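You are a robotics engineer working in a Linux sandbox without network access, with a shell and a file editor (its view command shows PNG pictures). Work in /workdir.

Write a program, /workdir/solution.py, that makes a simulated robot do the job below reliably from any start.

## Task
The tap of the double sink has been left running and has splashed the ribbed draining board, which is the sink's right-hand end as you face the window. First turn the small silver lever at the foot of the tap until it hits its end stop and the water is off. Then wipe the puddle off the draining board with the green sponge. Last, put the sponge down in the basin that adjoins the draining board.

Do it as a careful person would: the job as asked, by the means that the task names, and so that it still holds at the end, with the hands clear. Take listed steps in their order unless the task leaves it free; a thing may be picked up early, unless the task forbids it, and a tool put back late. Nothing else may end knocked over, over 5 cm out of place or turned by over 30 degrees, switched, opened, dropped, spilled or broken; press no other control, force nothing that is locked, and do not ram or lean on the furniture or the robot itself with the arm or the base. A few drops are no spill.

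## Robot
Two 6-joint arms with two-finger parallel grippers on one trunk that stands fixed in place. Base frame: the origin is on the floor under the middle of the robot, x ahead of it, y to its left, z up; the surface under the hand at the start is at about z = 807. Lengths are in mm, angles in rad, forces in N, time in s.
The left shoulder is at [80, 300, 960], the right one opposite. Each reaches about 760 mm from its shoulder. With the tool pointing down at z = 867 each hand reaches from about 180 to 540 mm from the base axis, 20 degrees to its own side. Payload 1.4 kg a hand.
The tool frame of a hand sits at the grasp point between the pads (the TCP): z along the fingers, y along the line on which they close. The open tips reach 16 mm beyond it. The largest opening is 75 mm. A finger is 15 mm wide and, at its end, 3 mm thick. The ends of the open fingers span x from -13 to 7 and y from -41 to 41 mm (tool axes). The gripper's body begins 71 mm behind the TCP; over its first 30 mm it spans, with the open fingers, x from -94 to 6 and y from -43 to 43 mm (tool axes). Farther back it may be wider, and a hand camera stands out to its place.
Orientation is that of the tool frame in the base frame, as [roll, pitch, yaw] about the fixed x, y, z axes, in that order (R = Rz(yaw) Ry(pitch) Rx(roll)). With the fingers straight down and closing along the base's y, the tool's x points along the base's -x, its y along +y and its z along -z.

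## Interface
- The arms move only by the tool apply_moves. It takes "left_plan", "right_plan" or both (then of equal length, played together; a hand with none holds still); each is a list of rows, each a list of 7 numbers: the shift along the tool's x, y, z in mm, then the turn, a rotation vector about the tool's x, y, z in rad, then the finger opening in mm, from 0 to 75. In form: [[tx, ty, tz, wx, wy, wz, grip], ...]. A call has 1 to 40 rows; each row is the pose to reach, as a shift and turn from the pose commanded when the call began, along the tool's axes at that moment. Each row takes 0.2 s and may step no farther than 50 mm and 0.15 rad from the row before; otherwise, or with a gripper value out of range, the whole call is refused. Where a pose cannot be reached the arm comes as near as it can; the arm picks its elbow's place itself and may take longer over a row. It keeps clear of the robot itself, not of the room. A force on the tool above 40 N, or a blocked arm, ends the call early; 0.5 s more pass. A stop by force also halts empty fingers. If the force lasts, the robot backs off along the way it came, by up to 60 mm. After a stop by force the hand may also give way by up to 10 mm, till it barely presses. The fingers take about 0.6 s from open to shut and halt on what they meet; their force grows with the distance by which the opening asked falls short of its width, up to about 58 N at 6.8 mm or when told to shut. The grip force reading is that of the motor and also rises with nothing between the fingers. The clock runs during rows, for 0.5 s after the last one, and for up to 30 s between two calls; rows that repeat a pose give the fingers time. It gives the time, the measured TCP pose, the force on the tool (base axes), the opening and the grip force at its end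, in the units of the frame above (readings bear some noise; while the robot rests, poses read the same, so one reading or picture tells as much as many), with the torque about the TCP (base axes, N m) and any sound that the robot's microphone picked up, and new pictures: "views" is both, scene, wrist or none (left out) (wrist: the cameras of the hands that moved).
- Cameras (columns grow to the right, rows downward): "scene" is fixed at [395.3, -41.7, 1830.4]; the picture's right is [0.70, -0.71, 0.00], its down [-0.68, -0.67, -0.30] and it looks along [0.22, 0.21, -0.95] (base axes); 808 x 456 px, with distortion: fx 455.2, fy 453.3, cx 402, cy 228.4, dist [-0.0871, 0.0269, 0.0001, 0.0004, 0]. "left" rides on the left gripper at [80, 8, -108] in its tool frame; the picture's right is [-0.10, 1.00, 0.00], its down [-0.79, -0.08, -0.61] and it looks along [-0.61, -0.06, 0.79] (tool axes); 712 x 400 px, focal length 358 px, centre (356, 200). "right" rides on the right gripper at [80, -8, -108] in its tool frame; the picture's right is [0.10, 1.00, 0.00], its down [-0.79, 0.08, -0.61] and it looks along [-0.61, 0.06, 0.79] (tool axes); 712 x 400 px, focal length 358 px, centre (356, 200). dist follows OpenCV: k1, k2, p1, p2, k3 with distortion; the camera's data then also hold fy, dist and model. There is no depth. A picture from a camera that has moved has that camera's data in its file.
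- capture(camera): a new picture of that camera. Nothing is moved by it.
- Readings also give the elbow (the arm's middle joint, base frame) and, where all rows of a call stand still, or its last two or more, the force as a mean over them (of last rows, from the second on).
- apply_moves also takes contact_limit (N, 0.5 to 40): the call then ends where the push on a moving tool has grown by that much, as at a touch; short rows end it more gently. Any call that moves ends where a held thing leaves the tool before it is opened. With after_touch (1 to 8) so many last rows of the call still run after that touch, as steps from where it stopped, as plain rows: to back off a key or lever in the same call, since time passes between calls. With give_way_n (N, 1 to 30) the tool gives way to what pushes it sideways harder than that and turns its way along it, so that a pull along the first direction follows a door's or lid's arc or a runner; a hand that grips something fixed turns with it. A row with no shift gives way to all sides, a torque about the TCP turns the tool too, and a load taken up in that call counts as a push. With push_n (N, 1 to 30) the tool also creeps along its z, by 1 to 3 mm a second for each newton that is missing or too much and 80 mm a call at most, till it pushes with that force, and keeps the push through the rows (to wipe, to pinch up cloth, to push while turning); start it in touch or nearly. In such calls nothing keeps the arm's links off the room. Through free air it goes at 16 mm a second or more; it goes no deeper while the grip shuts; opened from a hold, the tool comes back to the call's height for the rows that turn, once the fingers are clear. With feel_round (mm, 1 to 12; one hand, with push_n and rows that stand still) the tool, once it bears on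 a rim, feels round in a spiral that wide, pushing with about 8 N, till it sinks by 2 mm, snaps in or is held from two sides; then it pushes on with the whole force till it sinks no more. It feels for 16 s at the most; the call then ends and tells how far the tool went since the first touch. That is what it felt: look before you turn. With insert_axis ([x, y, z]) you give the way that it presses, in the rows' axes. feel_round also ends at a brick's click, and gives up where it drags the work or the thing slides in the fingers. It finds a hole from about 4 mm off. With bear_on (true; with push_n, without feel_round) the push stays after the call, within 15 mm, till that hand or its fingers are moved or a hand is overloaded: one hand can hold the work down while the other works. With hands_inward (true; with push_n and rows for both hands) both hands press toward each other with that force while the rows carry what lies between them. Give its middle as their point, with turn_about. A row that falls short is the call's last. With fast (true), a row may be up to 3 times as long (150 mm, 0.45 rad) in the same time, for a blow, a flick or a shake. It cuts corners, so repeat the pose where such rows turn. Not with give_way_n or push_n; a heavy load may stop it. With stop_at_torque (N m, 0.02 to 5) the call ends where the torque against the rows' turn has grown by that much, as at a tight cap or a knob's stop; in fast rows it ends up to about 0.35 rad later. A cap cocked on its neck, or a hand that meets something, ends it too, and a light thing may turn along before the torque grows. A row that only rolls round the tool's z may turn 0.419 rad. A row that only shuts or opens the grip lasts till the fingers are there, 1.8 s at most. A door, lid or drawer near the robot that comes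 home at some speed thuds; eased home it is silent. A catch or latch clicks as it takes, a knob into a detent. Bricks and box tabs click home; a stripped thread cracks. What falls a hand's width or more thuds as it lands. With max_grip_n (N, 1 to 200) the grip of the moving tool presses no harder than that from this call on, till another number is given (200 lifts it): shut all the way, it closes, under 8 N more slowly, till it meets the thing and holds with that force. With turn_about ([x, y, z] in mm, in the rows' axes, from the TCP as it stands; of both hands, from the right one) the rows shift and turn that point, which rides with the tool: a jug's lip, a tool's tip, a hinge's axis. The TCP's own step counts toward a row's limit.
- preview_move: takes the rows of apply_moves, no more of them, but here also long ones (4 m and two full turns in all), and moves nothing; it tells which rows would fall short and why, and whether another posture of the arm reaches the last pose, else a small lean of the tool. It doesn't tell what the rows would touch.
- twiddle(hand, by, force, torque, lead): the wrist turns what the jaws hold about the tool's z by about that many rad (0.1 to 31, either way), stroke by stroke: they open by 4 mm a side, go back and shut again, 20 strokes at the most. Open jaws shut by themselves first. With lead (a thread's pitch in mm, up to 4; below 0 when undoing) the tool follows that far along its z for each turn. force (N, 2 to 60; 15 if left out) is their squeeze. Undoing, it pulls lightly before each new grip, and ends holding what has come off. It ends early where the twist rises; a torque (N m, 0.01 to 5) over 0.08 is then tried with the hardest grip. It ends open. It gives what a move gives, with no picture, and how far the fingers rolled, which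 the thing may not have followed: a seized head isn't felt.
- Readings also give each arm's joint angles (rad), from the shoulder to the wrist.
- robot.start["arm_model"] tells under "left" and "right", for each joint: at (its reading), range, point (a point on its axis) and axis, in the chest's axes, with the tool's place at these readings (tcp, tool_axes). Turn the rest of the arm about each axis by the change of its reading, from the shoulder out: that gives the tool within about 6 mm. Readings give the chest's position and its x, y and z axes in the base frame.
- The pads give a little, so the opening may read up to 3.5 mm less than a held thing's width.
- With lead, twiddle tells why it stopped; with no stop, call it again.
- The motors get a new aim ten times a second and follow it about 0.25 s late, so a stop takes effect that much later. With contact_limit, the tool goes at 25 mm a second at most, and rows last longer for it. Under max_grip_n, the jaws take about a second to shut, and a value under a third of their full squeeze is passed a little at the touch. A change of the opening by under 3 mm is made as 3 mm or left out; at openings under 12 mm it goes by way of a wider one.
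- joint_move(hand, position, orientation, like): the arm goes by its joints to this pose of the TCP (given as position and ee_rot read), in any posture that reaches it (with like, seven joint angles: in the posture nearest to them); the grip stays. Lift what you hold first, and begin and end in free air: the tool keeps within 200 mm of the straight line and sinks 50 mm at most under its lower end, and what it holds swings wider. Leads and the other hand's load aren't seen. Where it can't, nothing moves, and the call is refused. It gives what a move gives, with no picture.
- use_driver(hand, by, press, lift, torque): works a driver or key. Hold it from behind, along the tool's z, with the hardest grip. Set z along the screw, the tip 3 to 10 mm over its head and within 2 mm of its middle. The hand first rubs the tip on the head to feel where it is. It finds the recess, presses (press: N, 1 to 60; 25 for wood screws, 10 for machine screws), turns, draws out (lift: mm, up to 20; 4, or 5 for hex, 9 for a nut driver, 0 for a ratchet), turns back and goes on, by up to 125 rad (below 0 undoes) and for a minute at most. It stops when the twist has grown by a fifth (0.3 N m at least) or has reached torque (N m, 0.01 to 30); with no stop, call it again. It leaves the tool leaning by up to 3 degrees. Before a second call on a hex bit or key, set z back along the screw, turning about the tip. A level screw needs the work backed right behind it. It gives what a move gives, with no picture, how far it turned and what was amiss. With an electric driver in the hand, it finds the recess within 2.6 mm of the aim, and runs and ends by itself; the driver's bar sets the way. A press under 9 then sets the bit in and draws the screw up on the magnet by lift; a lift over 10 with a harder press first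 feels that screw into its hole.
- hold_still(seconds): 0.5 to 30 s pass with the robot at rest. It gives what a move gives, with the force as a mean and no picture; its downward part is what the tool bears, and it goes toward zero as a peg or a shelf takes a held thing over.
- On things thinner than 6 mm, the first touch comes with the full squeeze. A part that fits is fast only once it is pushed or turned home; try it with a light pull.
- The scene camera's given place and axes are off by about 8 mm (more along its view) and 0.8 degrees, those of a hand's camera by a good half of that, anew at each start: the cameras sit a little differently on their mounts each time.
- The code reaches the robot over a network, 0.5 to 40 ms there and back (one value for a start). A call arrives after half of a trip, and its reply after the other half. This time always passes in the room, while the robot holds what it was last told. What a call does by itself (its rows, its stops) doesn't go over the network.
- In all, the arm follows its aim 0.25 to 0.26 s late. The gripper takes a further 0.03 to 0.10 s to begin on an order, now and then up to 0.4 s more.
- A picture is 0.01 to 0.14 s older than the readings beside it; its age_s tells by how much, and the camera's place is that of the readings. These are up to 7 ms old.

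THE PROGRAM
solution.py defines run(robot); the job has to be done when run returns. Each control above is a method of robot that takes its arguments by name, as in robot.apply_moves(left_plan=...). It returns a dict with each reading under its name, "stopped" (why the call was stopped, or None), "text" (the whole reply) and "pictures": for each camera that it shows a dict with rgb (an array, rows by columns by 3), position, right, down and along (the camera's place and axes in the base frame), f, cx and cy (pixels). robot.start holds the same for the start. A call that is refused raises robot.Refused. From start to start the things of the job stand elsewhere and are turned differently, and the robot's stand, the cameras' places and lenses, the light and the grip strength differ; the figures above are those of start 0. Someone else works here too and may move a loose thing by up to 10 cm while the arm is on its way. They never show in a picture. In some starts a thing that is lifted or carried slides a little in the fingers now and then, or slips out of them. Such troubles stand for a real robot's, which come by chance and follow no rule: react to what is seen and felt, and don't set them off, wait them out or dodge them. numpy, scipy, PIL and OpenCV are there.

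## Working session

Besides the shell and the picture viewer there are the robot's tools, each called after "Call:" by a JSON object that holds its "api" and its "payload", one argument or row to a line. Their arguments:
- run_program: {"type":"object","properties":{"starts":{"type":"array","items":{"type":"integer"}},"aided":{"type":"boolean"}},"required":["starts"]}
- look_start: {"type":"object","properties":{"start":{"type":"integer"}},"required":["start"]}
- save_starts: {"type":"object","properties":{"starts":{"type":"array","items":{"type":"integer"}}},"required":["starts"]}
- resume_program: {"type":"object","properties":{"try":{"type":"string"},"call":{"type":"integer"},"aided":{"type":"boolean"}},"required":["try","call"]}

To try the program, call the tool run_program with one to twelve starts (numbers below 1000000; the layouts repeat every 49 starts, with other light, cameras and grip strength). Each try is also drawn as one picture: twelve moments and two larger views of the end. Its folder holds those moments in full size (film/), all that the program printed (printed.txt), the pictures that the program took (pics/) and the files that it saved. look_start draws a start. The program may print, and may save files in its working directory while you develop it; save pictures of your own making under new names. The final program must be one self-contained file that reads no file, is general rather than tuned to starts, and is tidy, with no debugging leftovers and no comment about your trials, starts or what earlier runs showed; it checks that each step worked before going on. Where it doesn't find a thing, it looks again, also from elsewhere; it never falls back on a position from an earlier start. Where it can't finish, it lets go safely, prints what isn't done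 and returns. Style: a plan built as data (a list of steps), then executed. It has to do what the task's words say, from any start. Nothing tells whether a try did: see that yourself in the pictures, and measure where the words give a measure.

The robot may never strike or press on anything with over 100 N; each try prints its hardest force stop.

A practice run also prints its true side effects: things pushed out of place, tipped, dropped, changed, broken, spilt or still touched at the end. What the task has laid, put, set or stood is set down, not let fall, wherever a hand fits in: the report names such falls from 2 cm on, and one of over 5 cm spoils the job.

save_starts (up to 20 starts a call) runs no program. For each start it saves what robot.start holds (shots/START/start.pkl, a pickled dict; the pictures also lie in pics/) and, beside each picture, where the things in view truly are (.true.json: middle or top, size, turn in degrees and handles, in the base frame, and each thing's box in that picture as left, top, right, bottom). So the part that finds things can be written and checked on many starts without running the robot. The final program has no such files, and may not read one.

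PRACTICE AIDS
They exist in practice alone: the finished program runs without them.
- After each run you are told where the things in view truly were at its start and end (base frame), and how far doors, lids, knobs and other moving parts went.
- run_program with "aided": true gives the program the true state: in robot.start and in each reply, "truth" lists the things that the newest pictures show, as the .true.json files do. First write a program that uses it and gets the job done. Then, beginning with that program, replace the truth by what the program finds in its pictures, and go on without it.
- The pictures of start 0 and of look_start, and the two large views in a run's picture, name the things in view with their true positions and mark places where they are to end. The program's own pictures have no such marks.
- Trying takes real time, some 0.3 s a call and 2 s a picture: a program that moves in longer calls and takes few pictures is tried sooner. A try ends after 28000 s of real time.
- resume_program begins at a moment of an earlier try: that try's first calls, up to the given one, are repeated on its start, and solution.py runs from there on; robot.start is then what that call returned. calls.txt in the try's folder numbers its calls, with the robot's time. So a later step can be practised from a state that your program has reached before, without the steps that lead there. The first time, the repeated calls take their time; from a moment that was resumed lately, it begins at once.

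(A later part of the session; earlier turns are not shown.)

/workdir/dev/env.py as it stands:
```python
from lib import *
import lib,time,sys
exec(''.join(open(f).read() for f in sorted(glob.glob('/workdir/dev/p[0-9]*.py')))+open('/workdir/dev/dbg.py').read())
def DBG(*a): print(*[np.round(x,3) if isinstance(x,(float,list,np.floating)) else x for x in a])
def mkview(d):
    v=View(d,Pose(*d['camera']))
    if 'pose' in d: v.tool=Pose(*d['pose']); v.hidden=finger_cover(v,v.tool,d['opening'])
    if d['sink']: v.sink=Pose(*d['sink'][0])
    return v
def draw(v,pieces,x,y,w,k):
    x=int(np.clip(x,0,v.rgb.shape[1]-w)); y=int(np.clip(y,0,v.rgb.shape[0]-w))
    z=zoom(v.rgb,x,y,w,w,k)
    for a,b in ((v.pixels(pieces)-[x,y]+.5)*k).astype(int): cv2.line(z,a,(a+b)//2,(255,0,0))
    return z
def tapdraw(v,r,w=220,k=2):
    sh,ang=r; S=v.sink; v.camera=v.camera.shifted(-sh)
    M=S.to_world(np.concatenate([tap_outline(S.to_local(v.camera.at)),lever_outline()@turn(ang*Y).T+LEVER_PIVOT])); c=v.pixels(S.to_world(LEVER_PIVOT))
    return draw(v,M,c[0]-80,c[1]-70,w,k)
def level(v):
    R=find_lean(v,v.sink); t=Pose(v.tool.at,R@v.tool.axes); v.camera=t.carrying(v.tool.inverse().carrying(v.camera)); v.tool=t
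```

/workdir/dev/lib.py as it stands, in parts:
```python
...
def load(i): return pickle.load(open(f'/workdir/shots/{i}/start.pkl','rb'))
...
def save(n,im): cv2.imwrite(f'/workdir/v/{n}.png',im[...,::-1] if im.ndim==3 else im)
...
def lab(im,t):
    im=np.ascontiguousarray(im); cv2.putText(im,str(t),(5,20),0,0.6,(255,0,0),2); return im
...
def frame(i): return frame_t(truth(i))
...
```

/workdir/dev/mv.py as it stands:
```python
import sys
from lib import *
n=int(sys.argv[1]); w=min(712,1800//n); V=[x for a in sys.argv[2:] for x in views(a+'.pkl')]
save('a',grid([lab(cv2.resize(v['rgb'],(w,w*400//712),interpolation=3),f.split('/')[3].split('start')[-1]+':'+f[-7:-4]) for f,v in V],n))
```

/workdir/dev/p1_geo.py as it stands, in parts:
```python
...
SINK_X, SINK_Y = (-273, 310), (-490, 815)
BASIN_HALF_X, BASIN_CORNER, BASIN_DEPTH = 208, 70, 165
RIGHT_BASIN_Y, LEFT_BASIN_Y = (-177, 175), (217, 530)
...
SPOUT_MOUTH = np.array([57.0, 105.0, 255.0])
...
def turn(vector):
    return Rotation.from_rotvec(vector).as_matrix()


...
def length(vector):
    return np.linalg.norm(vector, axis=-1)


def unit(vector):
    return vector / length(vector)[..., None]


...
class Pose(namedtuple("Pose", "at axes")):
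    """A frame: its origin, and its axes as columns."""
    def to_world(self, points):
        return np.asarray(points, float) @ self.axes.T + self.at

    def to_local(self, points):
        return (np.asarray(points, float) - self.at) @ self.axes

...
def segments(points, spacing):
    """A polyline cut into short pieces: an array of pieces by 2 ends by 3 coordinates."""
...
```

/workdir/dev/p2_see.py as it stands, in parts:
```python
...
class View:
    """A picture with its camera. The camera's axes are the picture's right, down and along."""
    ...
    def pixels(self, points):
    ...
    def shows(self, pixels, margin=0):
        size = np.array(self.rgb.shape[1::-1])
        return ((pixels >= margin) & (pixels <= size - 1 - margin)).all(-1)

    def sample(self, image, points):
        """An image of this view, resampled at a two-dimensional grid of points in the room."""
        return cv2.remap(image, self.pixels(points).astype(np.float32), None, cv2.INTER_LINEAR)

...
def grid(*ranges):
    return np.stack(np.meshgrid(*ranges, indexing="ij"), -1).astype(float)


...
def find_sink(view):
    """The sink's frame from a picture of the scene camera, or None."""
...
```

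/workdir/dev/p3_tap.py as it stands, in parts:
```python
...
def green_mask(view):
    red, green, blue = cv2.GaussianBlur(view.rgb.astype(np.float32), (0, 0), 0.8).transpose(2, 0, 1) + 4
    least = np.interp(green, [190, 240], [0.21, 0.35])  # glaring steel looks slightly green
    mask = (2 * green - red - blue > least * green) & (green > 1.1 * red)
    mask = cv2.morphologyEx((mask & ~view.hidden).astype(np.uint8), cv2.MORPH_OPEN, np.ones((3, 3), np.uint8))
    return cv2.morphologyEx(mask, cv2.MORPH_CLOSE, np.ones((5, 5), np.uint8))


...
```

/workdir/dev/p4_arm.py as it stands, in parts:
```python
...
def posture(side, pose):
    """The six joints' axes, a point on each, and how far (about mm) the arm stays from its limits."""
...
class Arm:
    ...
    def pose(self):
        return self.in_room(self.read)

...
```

```bash
cd /workdir && grep -v -e view -e '^lean' -e '^mount' runs/009_start11/log.txt | cut -c1-130; echo; grep -v -e view -e '^lean' -e '^mount' runs/009_start23/log.txt | grep -e '^f' -e TRUE -e h,t -e piv -e ' r at' -e spon| cut -c1-130; cd dev; python mv.py 5 '009_start11/view*'
```

```text
sink [576.4 322.9 857.9  -0. ] [0.16, 0.13, 0.12, 0.12, 0.11, 0.12]
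  [8s] l at [593.  324.2 957. ] lag [-3.4  1.3 -0.9] F [-8.4  1.3 -1.1] g 50 49.9 0.0 m119 
  TRUE tap lever 50.0
  TRUE sponge ([747.0, 28.0, 857.0], 65, 872.0, [60, 89])
slack [ 0.8  0.6 -3.9]
tap [  1.4 -20.9 -19.5] [49.1  0.2  0.3 -0.1] [0.5, 0.5, 0.29, 0.28] 0.502
  [10s] l at [704.8 376.1 966.7] lag [-1.9 -1.3  3.8] F [-7.4  0.4  0.3] g 50 49.9 0.1 m74 
slack [ 1.   0.6 -4.2]
tap [-2.6  4.9  1.3] [49.7  0.1  0.1 -0.2] [0.42, 0.42, 0.21, 0.21] 0.418
h,t 20 72
  [13s] l at [744.  401.5 985.5] lag [-1.5 -1.6  6.9] F [-13.8  -1.9  -1.2] g 40 40.1 0.0 m39 
  [14s] l at [744.9 403.2 977. ] lag [-2.  -1.4  5.2] F [-6.4 -0.1  0.4] g 40 40.1 0.0 m39 
  [15s] l at [746.6 403.4 979.6] lag [-0.9 -1.1  6.1] F [-9.1 -1.7 -0.7] g 40 40.1 0.0 m38 
slack [ 1.1  0.5 -4.4]
tap [2.6 2.6 0.4] [50.5 -0.1  0.1 -0. ] [0.38, 0.38, 0.19, 0.19] 0.379
  [18s] l at [778.6 413.3 969.4] lag [ 0.9 -2.1  7.7] F [-10.3  -0.5  -0.4] g 40 40.1 0.1 m10 
  [19s] l at [776.3 414.1 959.2] lag [ 0.5 -2.3 -0.9] F [4.6 1.3 1.1] g 40 40.1 0.0 m12 
  [20s] l at [776.7 414.6 966.3] lag [ 0.5 -2.  -2.4] F [-6.3 -1.3 -1.5] g 40 40.1 0.0 m10 
  [21s] l at [777.  414.6 969.7] lag [ 0.7 -1.7 -0.5] F [-6.8 -0.8 -0.9] g 40 40.1 0.1 m10 
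  [23s] l at [776.8 415.9 970.1] lag [ 0.5 -0.4 -0.1] F [-0.2 -0.5  0.6] g 0 19.7 21.2 m10 
pivot err [0.  1.6 2.3]
  [25s] l at [774.7 415.7 967.3] lag [11.5 -1.8 25.6] F [7.8 1.7 2.6] g 0 19.4 21.9 m18 
f 2 a 47.739 r 83.4 0.332 [-0.3 -1.4 -0.4]
  [26s] l at [773.2 415.5 965.9] lag [16.6 -2.5 38.4] F [6.3 0.5 1. ] g 0 19.2 21.6 m21 
f 3 a 46.366 r 83.425 0.571 [-0.6 -1.8 -0.5]
  [27s] l at [772.3 416.4 964.8] lag [21.6 -2.1 50.4] F [12.4  1.7  2.4] g 0 19.2 21.9 m23 
f 4 a 45.436 r 83.282 -0.347 [-0.7 -2.3 -0.4]
  TRUE tap lever 46.8
  [28s] l at [771.1 416.7 962.5] lag [26.2 -2.2 60.6] F [-5.4  0.3  2.7] g 0 19.2 21.9 m25 
f 5 a 43.717 r 82.521 -0.65 [-0.8 -2.2 -0.3]
  [29s] l at [769.3 416.2 960.4] lag [31.5 -2.9 72.4] F [9.5 2.3 5.4] g 0 19.4 22.7 m27 
f 6 a 41.757 r 82.408 -0.14 [-0.8 -1.8 -0.3]
  [30s] l at [765.5 416.5 955.7] lag [35.4 -2.6 81.9] F [10.6  2.   4.9] g 0 19.7 24.1 m30 
f 7 a 37.482 r 82.329 -0.416 [-0.9 -1.1 -0.3]
  TRUE tap lever 40.9
  [31s] l at [762.1 416.2 950.5] lag [36.6 -2.  83.9] F [5.5 0.  6.5] g 0 19.7 24.4 m35 
f 7 a 33.169 r 82.014 -0.09 [-0.9 -0.9 -0.4]
  [31s] l at [759.  415.6 945.5] lag [37.3 -1.7 85.8] F [6.  1.  7.2] g 0 19.9 25.4 m39 
f 7 a 29.046 r 82.165 0.5 [-0.9 -1.1 -0.3]
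  [32s] l at [756.8 415.3 941.1] lag [38.2 -1.1 87.8] F [4.1 0.3 6.9] g 0 19.9 25.7 m43 
f 7 a 25.636 r 82.092 0.807 [-0.8 -1.3 -0.3]
  TRUE tap lever 30.9
  [33s] l at [754.8 415.8 937.9] lag [38.4  0.1 89.6] F [2.  0.3 6.4] g 0 19.9 25.7 m46 
f 7 a 23.019 r 82.519 0.351 [-0.9 -0.9 -0.5]
  [34s] l at [745.6 415.2 912.4] lag [37.   0.4 79.2] F [-6.9  0.5  5.6] g 0 19.9 26.4 m48 
f 8 a 4.277 r 85.462 0.989 [-0.7  2.4 -0.9]
  [35s] l at [744.2 413.7 892.1] lag [36.9  2.6 79.1] F [3.1 0.2 6.4] g 0 18.7 23.1 m55 
f 8 a -9.131 r 87.721 2.528 [-0.5  2.3 -1.2]
  TRUE tap lever -0.0
  [36s] l at [744.2 413.3 892. ] lag [36.9  2.2 79. ] F [2.1 1.1 6. ] g 0 18.7 22.4 m55 
f 8 a -9.195 r 87.739 2.945 [-0.5  2.3 -1.3]
  [37s] l at [744.1 413.6 891.6] lag [42.9  3.2 89.4] F [4.1 1.2 7.1] g 0 18.5 21.6 m55 
f 9 a -9.423 r 87.855 2.644 [-0.2  1.9 -1.4]
  [38s] l at [743.7 413.6 890.9] lag [48.9  4.  99.3] F [3.6 0.2 8.9] g 0 18.5 22.1 m56 
f 10 a -9.831 r 88.362 2.636 [-0.   1.9 -1.3]
  [40s] l at [745.2 414.  895.6] lag [1.4 0.4 4.8] F [-5.  -0.3  0.3] g 0 18.5 21.6 m50 
  [41s] l at [743.7 414.3 893.5] lag [-0.   0.7  2.6] F [-5.9  0.   0.6] g 40 40.6 0.0 m50 
  [42s] l at [702.9 401.  896.7] lag [-0.6  0.9 -9.4] F [ 6.5  0.1 -1.7] g 40 40.6 0.1 m90 
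  [43s] l at [688.8 378.5 933.1] lag [ 2.1  1.  -4.8] F [ 4.2 -0.1 -0.6] g 40 40.6 0.1 m95 
slack [ 0.9  0.6 -4.1]
tap [ 3.  -2.3  0.9] [10.4  0.   0.2  0.3] [0.31, 0.31, 0.22, 0.26] 0.309
  [47s] l at [481.  374.1 967.2] lag [ 4.3  0.7 -0.7] F [ 4.2 -0.1 -0.7] g 40 40.6 0.2 m81 
slack [ 0.7  0.5 -3.7]
  [50s] r at [ 399.9 -379.9  978.4] lag [-0.1  0.1 -1.6] F [ 1.   1.4 -0.5] g 75 74.9 0.0 m60 
slack [ 4.1 -0.   5.6]
scene sponge [739.   45.6 876.1] 61.996 0.955
tip from centre [ 0.  0. 12.]
  [53s] l at [655.5  79.2 951.5] lag [0.8 2.  5.4] F [-7.1  3.6 -0.9] g 75 74.9 0.1 m43 
slack [ 1.   0.1 -3.8]
hand sponge [735.1  42.6 878.5] 64.644 0.974
  [57s] l at [698.1  59.6 946.3] lag [ 1.8  1.2 11.4] F [ 0.4 -0.4  2.1] g 75 74.9 0.0 m55 
slack [ 0.5  0.3 -3.9]
hand sponge [744.6  46.9 879.7] 63.701 0.986
  [58s] l at [722.8  46.3 932.5] lag [-1.5 -1.6  7.6] F [-7.   3.5  0.5] g 0 0.0 37.6 m27 
  [60s] l at [724.2  46.1 905.3] lag [-0.1 -1.8 10.4] F [-0.4 -0.1  1.4] g 0 0.0 37.5 m30 
  [62s] l at [721.5  47.5 892.9] lag [ 6.2 -4.  30. ] F [-2.3  0.3  2.5] g 0 0.0 37.3 m31 
  TRUE sponge ([747.0, 28.0, 857.0], 65, 873.0, [60, 89])
  [64s] l at [678.5  66.7 867.8] lag [ 3.5 -1.   8. ] F [ 1.5 -0.8 -0.1] g 0 0.0 37.8 m56 
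  TRUE sponge ([721.0, 45.0, 873.0], 87, 905.0, [30, 93])
  [66s] l at [642.1  81.  864.6] lag [ 4.9 -1.   2.6] F [ 9.  -3.2 -4. ] g 0 0.0 37.5 m56 
  [68s] l at [604.   95.  863.9] lag [ 4.4 -1.2 -0.1] F [ 3.9 -1.7 -1.5] g 0 0.0 37.8 m57 
  [69s] l at [602.1  97.  903.5] lag [ -1.8   2.  -10.4] F [-0.2  0.1 -2.8] g 0 0.0 37.4 m56 

  TRUE tap lever 50.0
  TRUE sponge ([640.0, -146.0, 866.0], 80, 881.0, [60, 89])
h,t 20 90
pivot err [ 1.1 -0.8 -0. ]
f 2 a 47.095 r 84.605 2.643 [-1.3 -1.8 -0.6]
f 3 a 44.35 r 84.304 3.166 [-1.6 -2.2 -0.9]
f 4 a 41.885 r 83.617 3.61 [-1.7 -2.2 -0.9]
  TRUE tap lever 43.8
f 5 a 39.968 r 83.469 3.14 [-1.8 -2.1 -1. ]
f 6 a 36.255 r 83.038 3.449 [-1.7 -2.1 -0.9]
f 6 a 33.281 r 83.326 3.578 [-1.6 -2.1 -1.1]
  TRUE tap lever 36.5
f 7 a 29.497 r 83.056 3.142 [-1.7 -2.  -0.9]
f 7 a 24.519 r 83.275 3.29 [-1.6 -1.8 -0.7]
f 7 a 19.203 r 83.682 2.509 [-1.4 -1.6 -0.5]
  TRUE tap lever 24.6
f 7 a 14.789 r 83.596 1.541 [-1.2 -1.  -0.4]
f 7 a 6.259 r 85.043 2.058 [-0.9  0.2 -0.4]
f 7 a -8.298 r 87.557 0.933 [-0.5  1.7 -0.3]
  TRUE tap lever -0.0
f 7 a -8.298 r 87.557 0.933 [-0.5  1.7 -0.3]
f 8 a -8.616 r 87.709 1.056 [-0.5  1.7 -0.4]
f 9 a -9.143 r 87.859 2.052 [-0.4  1.8 -0.3]
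  [51s] r at [ 400.4 -379.3  978.6] lag [ 0.4  0.7 -1.4] F [ 2.2 -0.5  0.9] g 75 75.0 0.1 m60 
scene sponge [ 623.6 -138.9  860.1] 81.548 0.938
  [54s] r at [ 535.7 -164.6  933.9] lag [-1.5 -1.1  3.9] F [-4.9 -1.6 -0.5] g 75 75.0 0.1 m121 
hand sponge [ 600.  -135.5  861.4] 81.829 0.959
  [58s] r at [ 581.3 -149.4  925.2] lag [ 1.2 -1.2  6.3] F [ 0.2 -0.1  3.5] g 75 75.0 0.0 m66 
hand sponge [ 625.7 -141.3  862.7] -99.043 0.974
  [59s] r at [ 607.4 -138.7  914.3] lag [-1.5  1.3  5.5] F [-4.5 -1.5  0.4] g 0 0.0 42.9 m65 
  [61s] r at [ 609.3 -137.8  885.2] lag [0.4 2.2 6.4] F [-0.2  1.5  2.8] g 0 0.0 44.2 m65 
  [62s] r at [ 607.4 -138.7  876.9] lag [ 8.2  3.9 23.1] F [-0.6 -0.7  3.6] g 0 0.0 43.7 m66 
  TRUE sponge ([640.0, -146.0, 866.0], 80, 882.0, [60, 90])
  [64s] r at [ 571.5 -150.2  875.2] lag [13.7  5.6 25.2] F [2.9 0.8 0.9] g 0 0.0 44.3 m67 
  TRUE sponge ([607.0, -159.0, 867.0], 80, 886.0, [62, 90])
  [66s] r at [ 532.6 -163.1  875. ] lag [13.2  3.7 23.3] F [3.9 0.6 0. ] g 0 0.0 44.3 m67 
  TRUE sponge ([568.0, -173.0, 867.0], 80, 887.0, [63, 90])
  [68s] r at [ 494.2 -173.8  875. ] lag [13.2  4.1 21.5] F [4.  1.5 0.9] g 0 0.0 43.6 m52 
  TRUE sponge ([530.0, -184.0, 867.0], 80, 887.0, [63, 90])
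  [70s] r at [ 492.7 -174.9  918.7] lag [-1.4 -1.1 -6.3] F [-0.4  0.4 -2.1] g 0 0.0 43.8 m60 
  TRUE sponge ([521.0, -186.0, 866.0], 79, 881.0, [60, 90])
```

View /workdir/v/a.png

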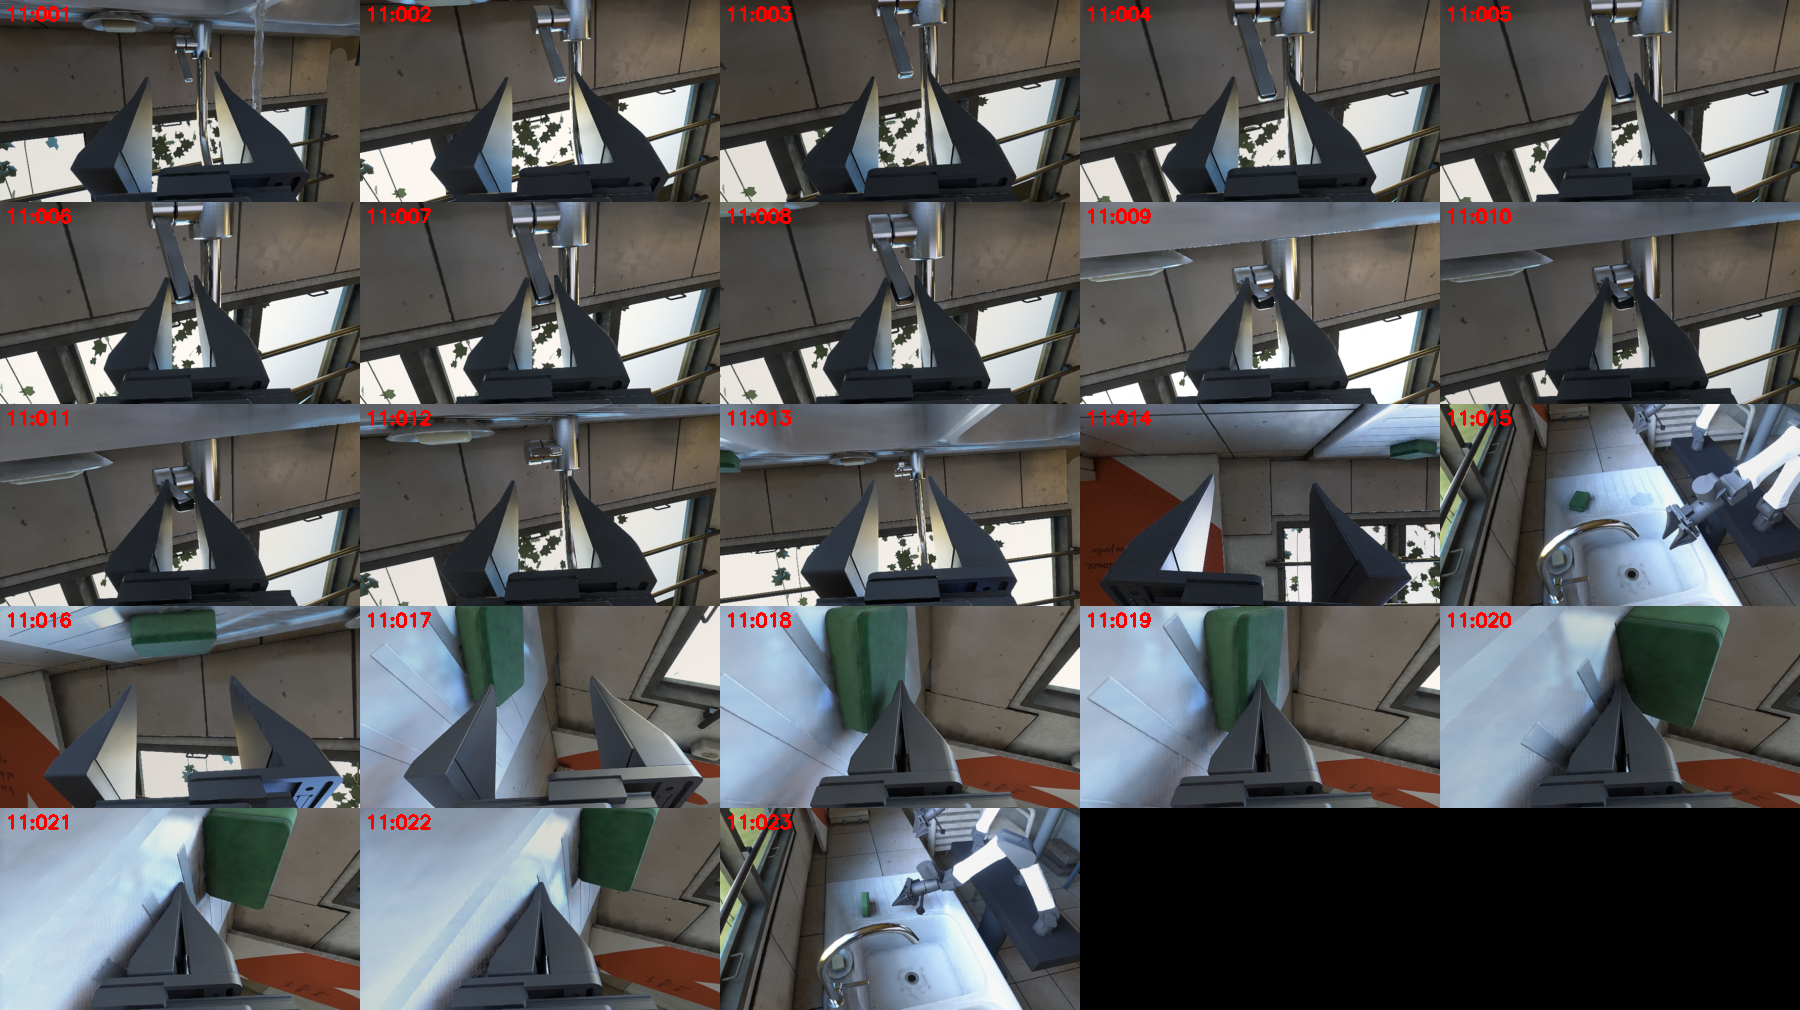

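```bash
cd /workdir/dev && cat > t9.py <<'E'
from env import *
import env; env.DBG=lambda *a:None
SS=pickle.load(open('sinks.pkl','rb'))
for i in range(80):
    if i not in SS: SS[i]=tuple(find_sink(View(load(i)['pictures']['scene'])))
pickle.dump(SS,open('sinks.pkl','wb'))
ims=[]
P=grid(np.arange(200,-240,-3),np.arange(-170,-490,-2.5),[0])[:,:,0]
for i in range(80):
    v=View(load(i)['pictures']['scene']); S=Pose(*SS[i])
    if length(S.at-frame(i)[0])>36: print('bad sink',i)
    ims.append(lab(v.sample(v.rgb,S.to_world(P)),i))
save('a',lib.grid(ims,14))
E
python t9.py
```

```text
bad sink 64
bad sink 74
```

View /workdir/v/a.png

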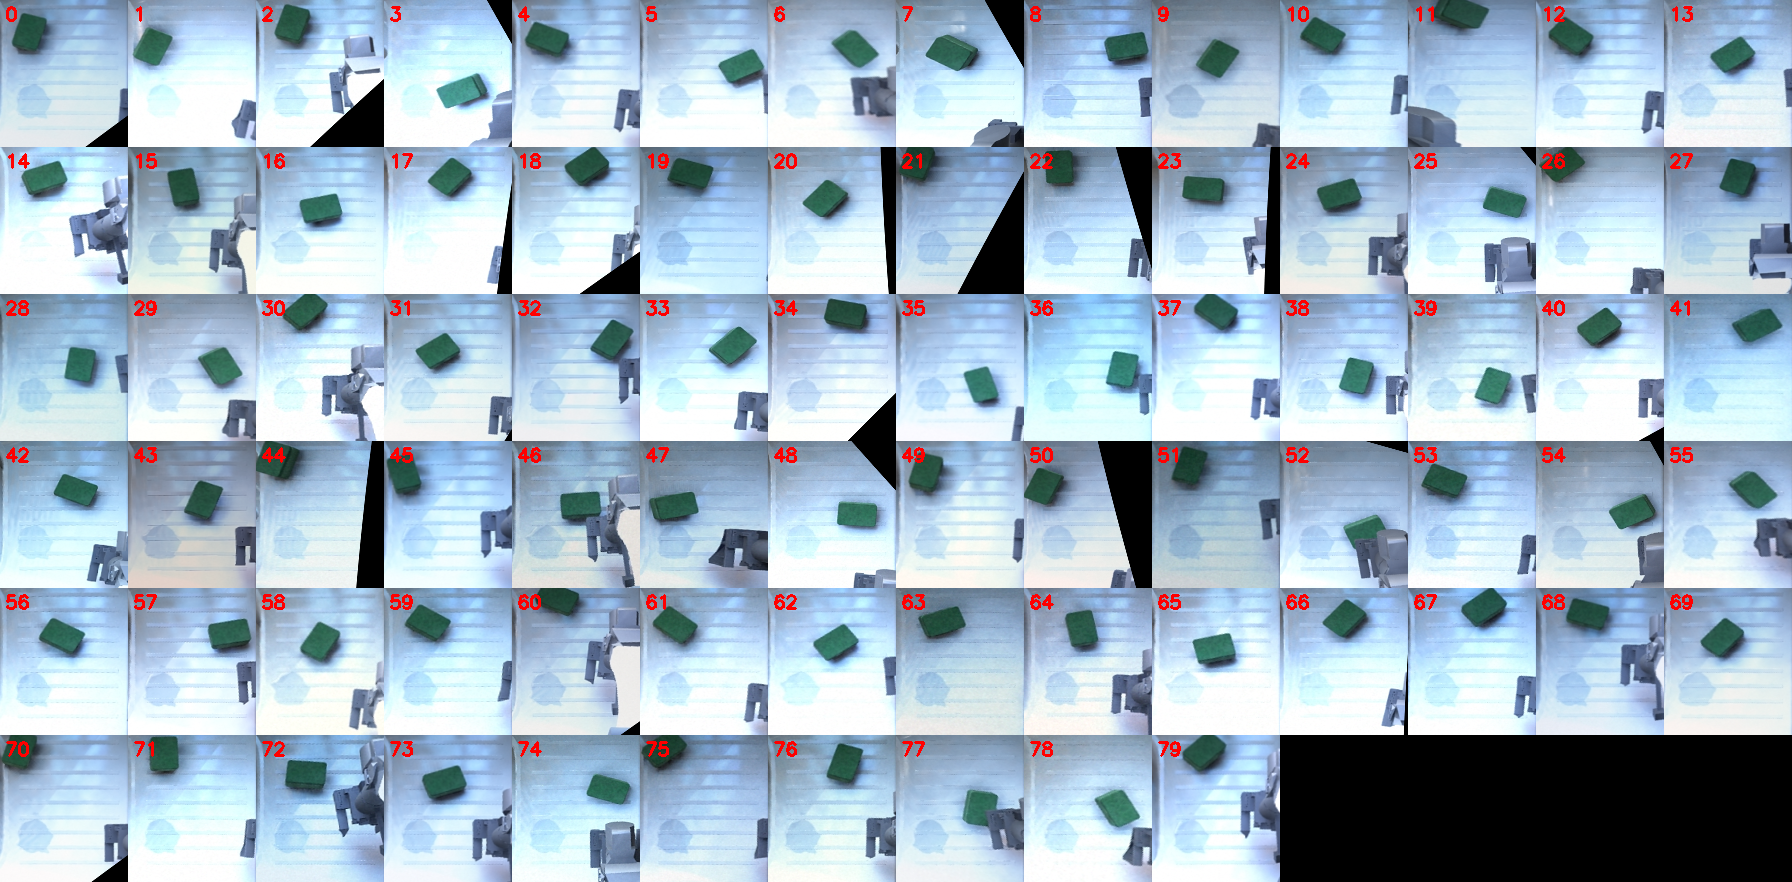

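```bash
cd /workdir/dev && cat > p3b_water.py <<'E'
Puddle = namedtuple("Puddle", "middle radius")


def board_tones(view, sink, points):
    """Log of the red at points of the sink, which water dims; nan where the steel can't be seen."""
    points = sink.to_world(points)
    blur = 2 * view.focal[0] / length(points - view.camera.at).mean()
    red = cv2.GaussianBlur(view.rgb[..., 0].astype(np.float32), (0, 0), blur)
    sponge = cv2.dilate(green_mask(view), np.ones((3, 3), np.uint8), iterations=round(6 * blur))
    red[view.hidden | (sponge > 0)] = np.nan
    return np.where(view.shows(view.pixels(points), 1), np.log(view.sample(red, points) + 5), np.nan)


def find_puddle(view, sink):
    """The patch of the draining board that is darker than the steel on all its sides, or None."""
    places = grid(np.arange(SINK_X[0] + 25, BASIN_HALF_X + 25, 2),
                  np.arange(SINK_Y[0] + 10, RIGHT_BASIN_Y[0] - 15, 2), [0])[:, :, 0]
    tones = np.pad(board_tones(view, sink, places), 50, constant_values=np.nan)
    ways = turn(np.arange(8)[:, None] * np.pi / 8 * Z)[:, :2, 0]

    def ring(radius):
        return np.array([np.roll(tones, shift, (0, 1)) + np.roll(tones, -shift, (0, 1))
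                         for shift in np.rint(ways * radius / 2).astype(int)])[:, 50:-50, 50:-50] / 2

    radii = np.arange(26, 80, 4)
    steps = np.array([np.sort(np.nan_to_num(ring(r + 8) - ring(r - 8), nan=-0.01), 0)[1:4].mean(0) for r in radii])
    size, row, column = np.unravel_index(steps.argmax(), steps.shape)
    DBG('puddle', places[row, column], radii[size], steps.max(), steps[:, length(places - [-102, -256, 0]) > 70].max())
    return Puddle(places[row, column], radii[size]) if steps.max() > 0.03 else None


def stream_strength(view, sink):
    """How clearly a thin bright line falls from the spout."""
    brightness = np.log(view.rgb.astype(np.float32).mean(2) + 25)
    brightness[view.hidden] = np.nan
    mouth = sink.to_world(SPOUT_MOUTH)
    aside = unit(np.cross(mouth - view.camera.at, Z))
    sheet = mouth + grid(np.arange(20, 380, 4), np.arange(-36, 37, 1.5)) @ [-Z, aside]
    tones = view.sample(brightness, sheet)
    ridge = tones[:, 5:-5] - np.maximum(tones[:, :-10], tones[:, 10:])
    ridge = ridge[~np.isnan(ridge).any(1)]
    DBG('stream', len(ridge), np.clip(ridge, -0.1, 0.1).mean(0).max() if len(ridge) else 0, np.clip(ridge, -0.1, 0.1).sum(0).argmax() * 1.5 - 28.5, aside)
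    return np.clip(ridge, -0.1, 0.1).mean(0).max() if len(ridge) > 20 else 0.0


E
cat > t10.py <<'E'
from env import *
import env; log=[]; env.DBG=lambda *a:log.append(a)
SS=pickle.load(open('sinks.pkl','rb')); o1=[];o2=[];A=[];B=[]
def cover(view,side,pose):
    m=np.zeros(view.rgb.shape[:2],np.uint8); j=posture(side,pose).points
    chain=np.vstack([j[1:5],pose.to_world([(-44,0,-80),(0,0,-20)])])
    for c,r in [(p,62) for p in segments(chain,20)[:,1]]+[(pose.to_world([80,0,-108]),30)]:
        cv2.circle(m,np.rint(view.pixels(c)).astype(int),round(r*view.focal[0]/view.camera.to_local(c)[2]),1,-1)
    return m>0
for i in range(80):
    d=load(i); v=View(d['pictures']['scene']); S=Pose(*SS[i]); log.clear()
    for c in('left','right'): v.hidden|=cover(v,c,Pose(np.array(d[c+'_position'])+S.at-frame(i)[0],Rotation.from_euler('xyz',d[c+'_ee_rot']).as_matrix()))
    find_puddle(v,S); stream_strength(v,S); p,s=log
    o1.append(f'{i}:{p[1][0]+102:.0f},{p[1][1]+256:.0f} r{p[2]} {p[3]*1e3:.0f}/{p[4]*1e3:.0f}'); o2.append(f'{i}:n{s[1]} {s[2]*1e3:.0f} @{s[3]:.0f}')
    if s[2]>.02: A.append(s[4][:2]);B.append(s[3])
print(' | '.join(o1)); print(' | '.join(o2)); print(np.linalg.lstsq(np.array(A),np.array(B))[0])
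E
time python t10.py
```

```text
0:-6,4 r46 136/35 | 1:0,2 r42 91/35 | 2:-4,0 r46 139/39 | 3:16,14 r34 66/33 | 4:-6,-2 r46 116/40 | 5:-2,2 r46 120/31 | 6:-2,2 r46 117/20 | 7:-4,2 r46 99/30 | 8:-4,0 r46 162/52 | 9:-6,4 r46 140/40 | 10:-4,2 r46 133/30 | 11:22,4 r30 71/21 | 12:-4,4 r46 146/60 | 13:-2,4 r50 128/29 | 14:22,4 r30 53/49 | 15:-4,-4 r46 131/58 | 16:-4,0 r46 132/64 | 17:20,4 r30 55/46 | 18:-6,2 r46 119/37 | 19:-2,2 r46 144/42 | 20:-6,2 r46 97/47 | 21:-4,-8 r46 138/35 | 22:-4,-2 r46 133/30 | 23:-2,-8 r46 115/53 | 24:-6,4 r46 131/36 | 25:-4,0 r46 97/35 | 26:-2,-2 r46 127/22 | 27:-4,4 r46 92/37 | 28:-4,2 r46 127/77 | 29:-2,-2 r46 119/25 | 30:0,2 r46 92/62 | 31:-4,2 r46 123/59 | 32:-4,0 r46 136/37 | 33:-2,6 r46 115/26 | 34:-6,-2 r46 139/32 | 35:-2,-2 r46 137/48 | 36:-2,-2 r42 125/68 | 37:-4,-2 r42 102/33 | 38:-2,4 r42 108/51 | 39:-2,0 r42 124/48 | 40:-6,2 r46 98/27 | 41:-4,-2 r46 137/29 | 42:-4,2 r46 98/27 | 43:-2,2 r46 146/29 | 44:-4,2 r46 109/31 | 45:-4,0 r46 128/41 | 46:-2,4 r46 129/54 | 47:-4,0 r46 90/25 | 48:-6,4 r46 92/24 | 49:-4,0 r42 124/49 | 50:-2,2 r46 124/21 | 51:-4,4 r46 138/37 | 52:-4,-4 r46 114/37 | 53:-2,2 r46 140/39 | 54:-2,6 r46 111/31 | 55:-2,-2 r46 147/27 | 56:-4,4 r46 145/21 | 57:-6,2 r46 148/51 | 58:-2,0 r46 127/44 | 59:-2,-2 r46 144/31 | 60:-4,-2 r46 139/36 | 61:-4,2 r46 135/39 | 62:-2,8 r46 115/33 | 63:-2,-2 r46 136/22 | 64:2,-8 r46 137/33 | 65:0,6 r46 93/63 | 66:-2,0 r46 89/84 | 67:-4,2 r46 127/41 | 68:-4,-4 r46 144/30 | 69:-6,6 r46 133/47 | 70:-2,0 r46 150/37 | 71:-2,4 r46 135/30 | 72:-4,-2 r46 114/53 | 73:-4,0 r46 158/33 | 74:-2,0 r46 108/26 | 75:-2,2 r46 147/39 | 76:-6,2 r46 148/32 | 77:-2,0 r46 131/35 | 78:-2,-6 r46 121/34 | 79:-6,-10 r46 132/29
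0:n90 58 @-18 | 1:n90 66 @-22 | 2:n90 17 @-14 | 3:n90 82 @-22 | 4:n90 58 @-10 | 5:n90 60 @-15 | 6:n90 58 @-18 | 7:n90 82 @-24 | 8:n90 52 @-16 | 9:n90 58 @-21 | 10:n90 26 @-12 | 11:n90 79 @22 | 12:n90 48 @-12 | 13:n90 69 @-14 | 14:n90 61 @-3 | 15:n90 44 @-9 | 16:n90 -12 @-9 | 17:n90 56 @-18 | 18:n90 73 @-15 | 19:n90 7 @-15 | 20:n90 59 @-21 | 21:n90 71 @-15 | 22:n90 80 @-22 | 23:n90 43 @-20 | 24:n90 68 @-16 | 25:n90 56 @-24 | 26:n90 60 @-26 | 27:n90 50 @-21 | 28:n90 85 @-21 | 29:n90 92 @-8 | 30:n90 43 @-14 | 31:n90 80 @-15 | 32:n90 48 @-12 | 33:n90 14 @-10 | 34:n90 73 @-15 | 35:n90 8 @-15 | 36:n90 59 @-14 | 37:n90 47 @-9 | 38:n90 84 @-18 | 39:n90 65 @-14 | 40:n90 68 @-15 | 41:n90 68 @-9 | 42:n90 24 @-20 | 43:n90 51 @-15 | 44:n90 85 @-21 | 45:n90 57 @-9 | 46:n90 51 @-12 | 47:n90 35 @21 | 48:n90 54 @-24 | 49:n90 49 @-10 | 50:n90 87 @-22 | 51:n90 51 @-16 | 52:n90 55 @-24 | 53:n90 18 @-12 | 54:n90 92 @-24 | 55:n90 23 @-10 | 56:n90 53 @-16 | 57:n90 52 @-12 | 58:n90 52 @-10 | 59:n90 5 @-3 | 60:n90 68 @-15 | 61:n90 57 @-15 | 62:n90 33 @-16 | 63:n90 0 @-27 | 64:n90 31 @-6 | 65:n30 33 @-10 | 66:n90 61 @-21 | 67:n90 70 @-15 | 68:n90 18 @-12 | 69:n90 31 @-16 | 70:n90 49 @-15 | 71:n90 39 @-20 | 72:n90 63 @-9 | 73:n90 46 @-15 | 74:n90 53 @-24 | 75:n90 21 @-14 | 76:n90 46 @-14 | 77:n90 67 @-18 | 78:n90 100 @0 | 79:n90 39 @-6
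[-22.6  -6. ]
real	0m7.617s
user	0m7.345s
sys	0m0.333s
```

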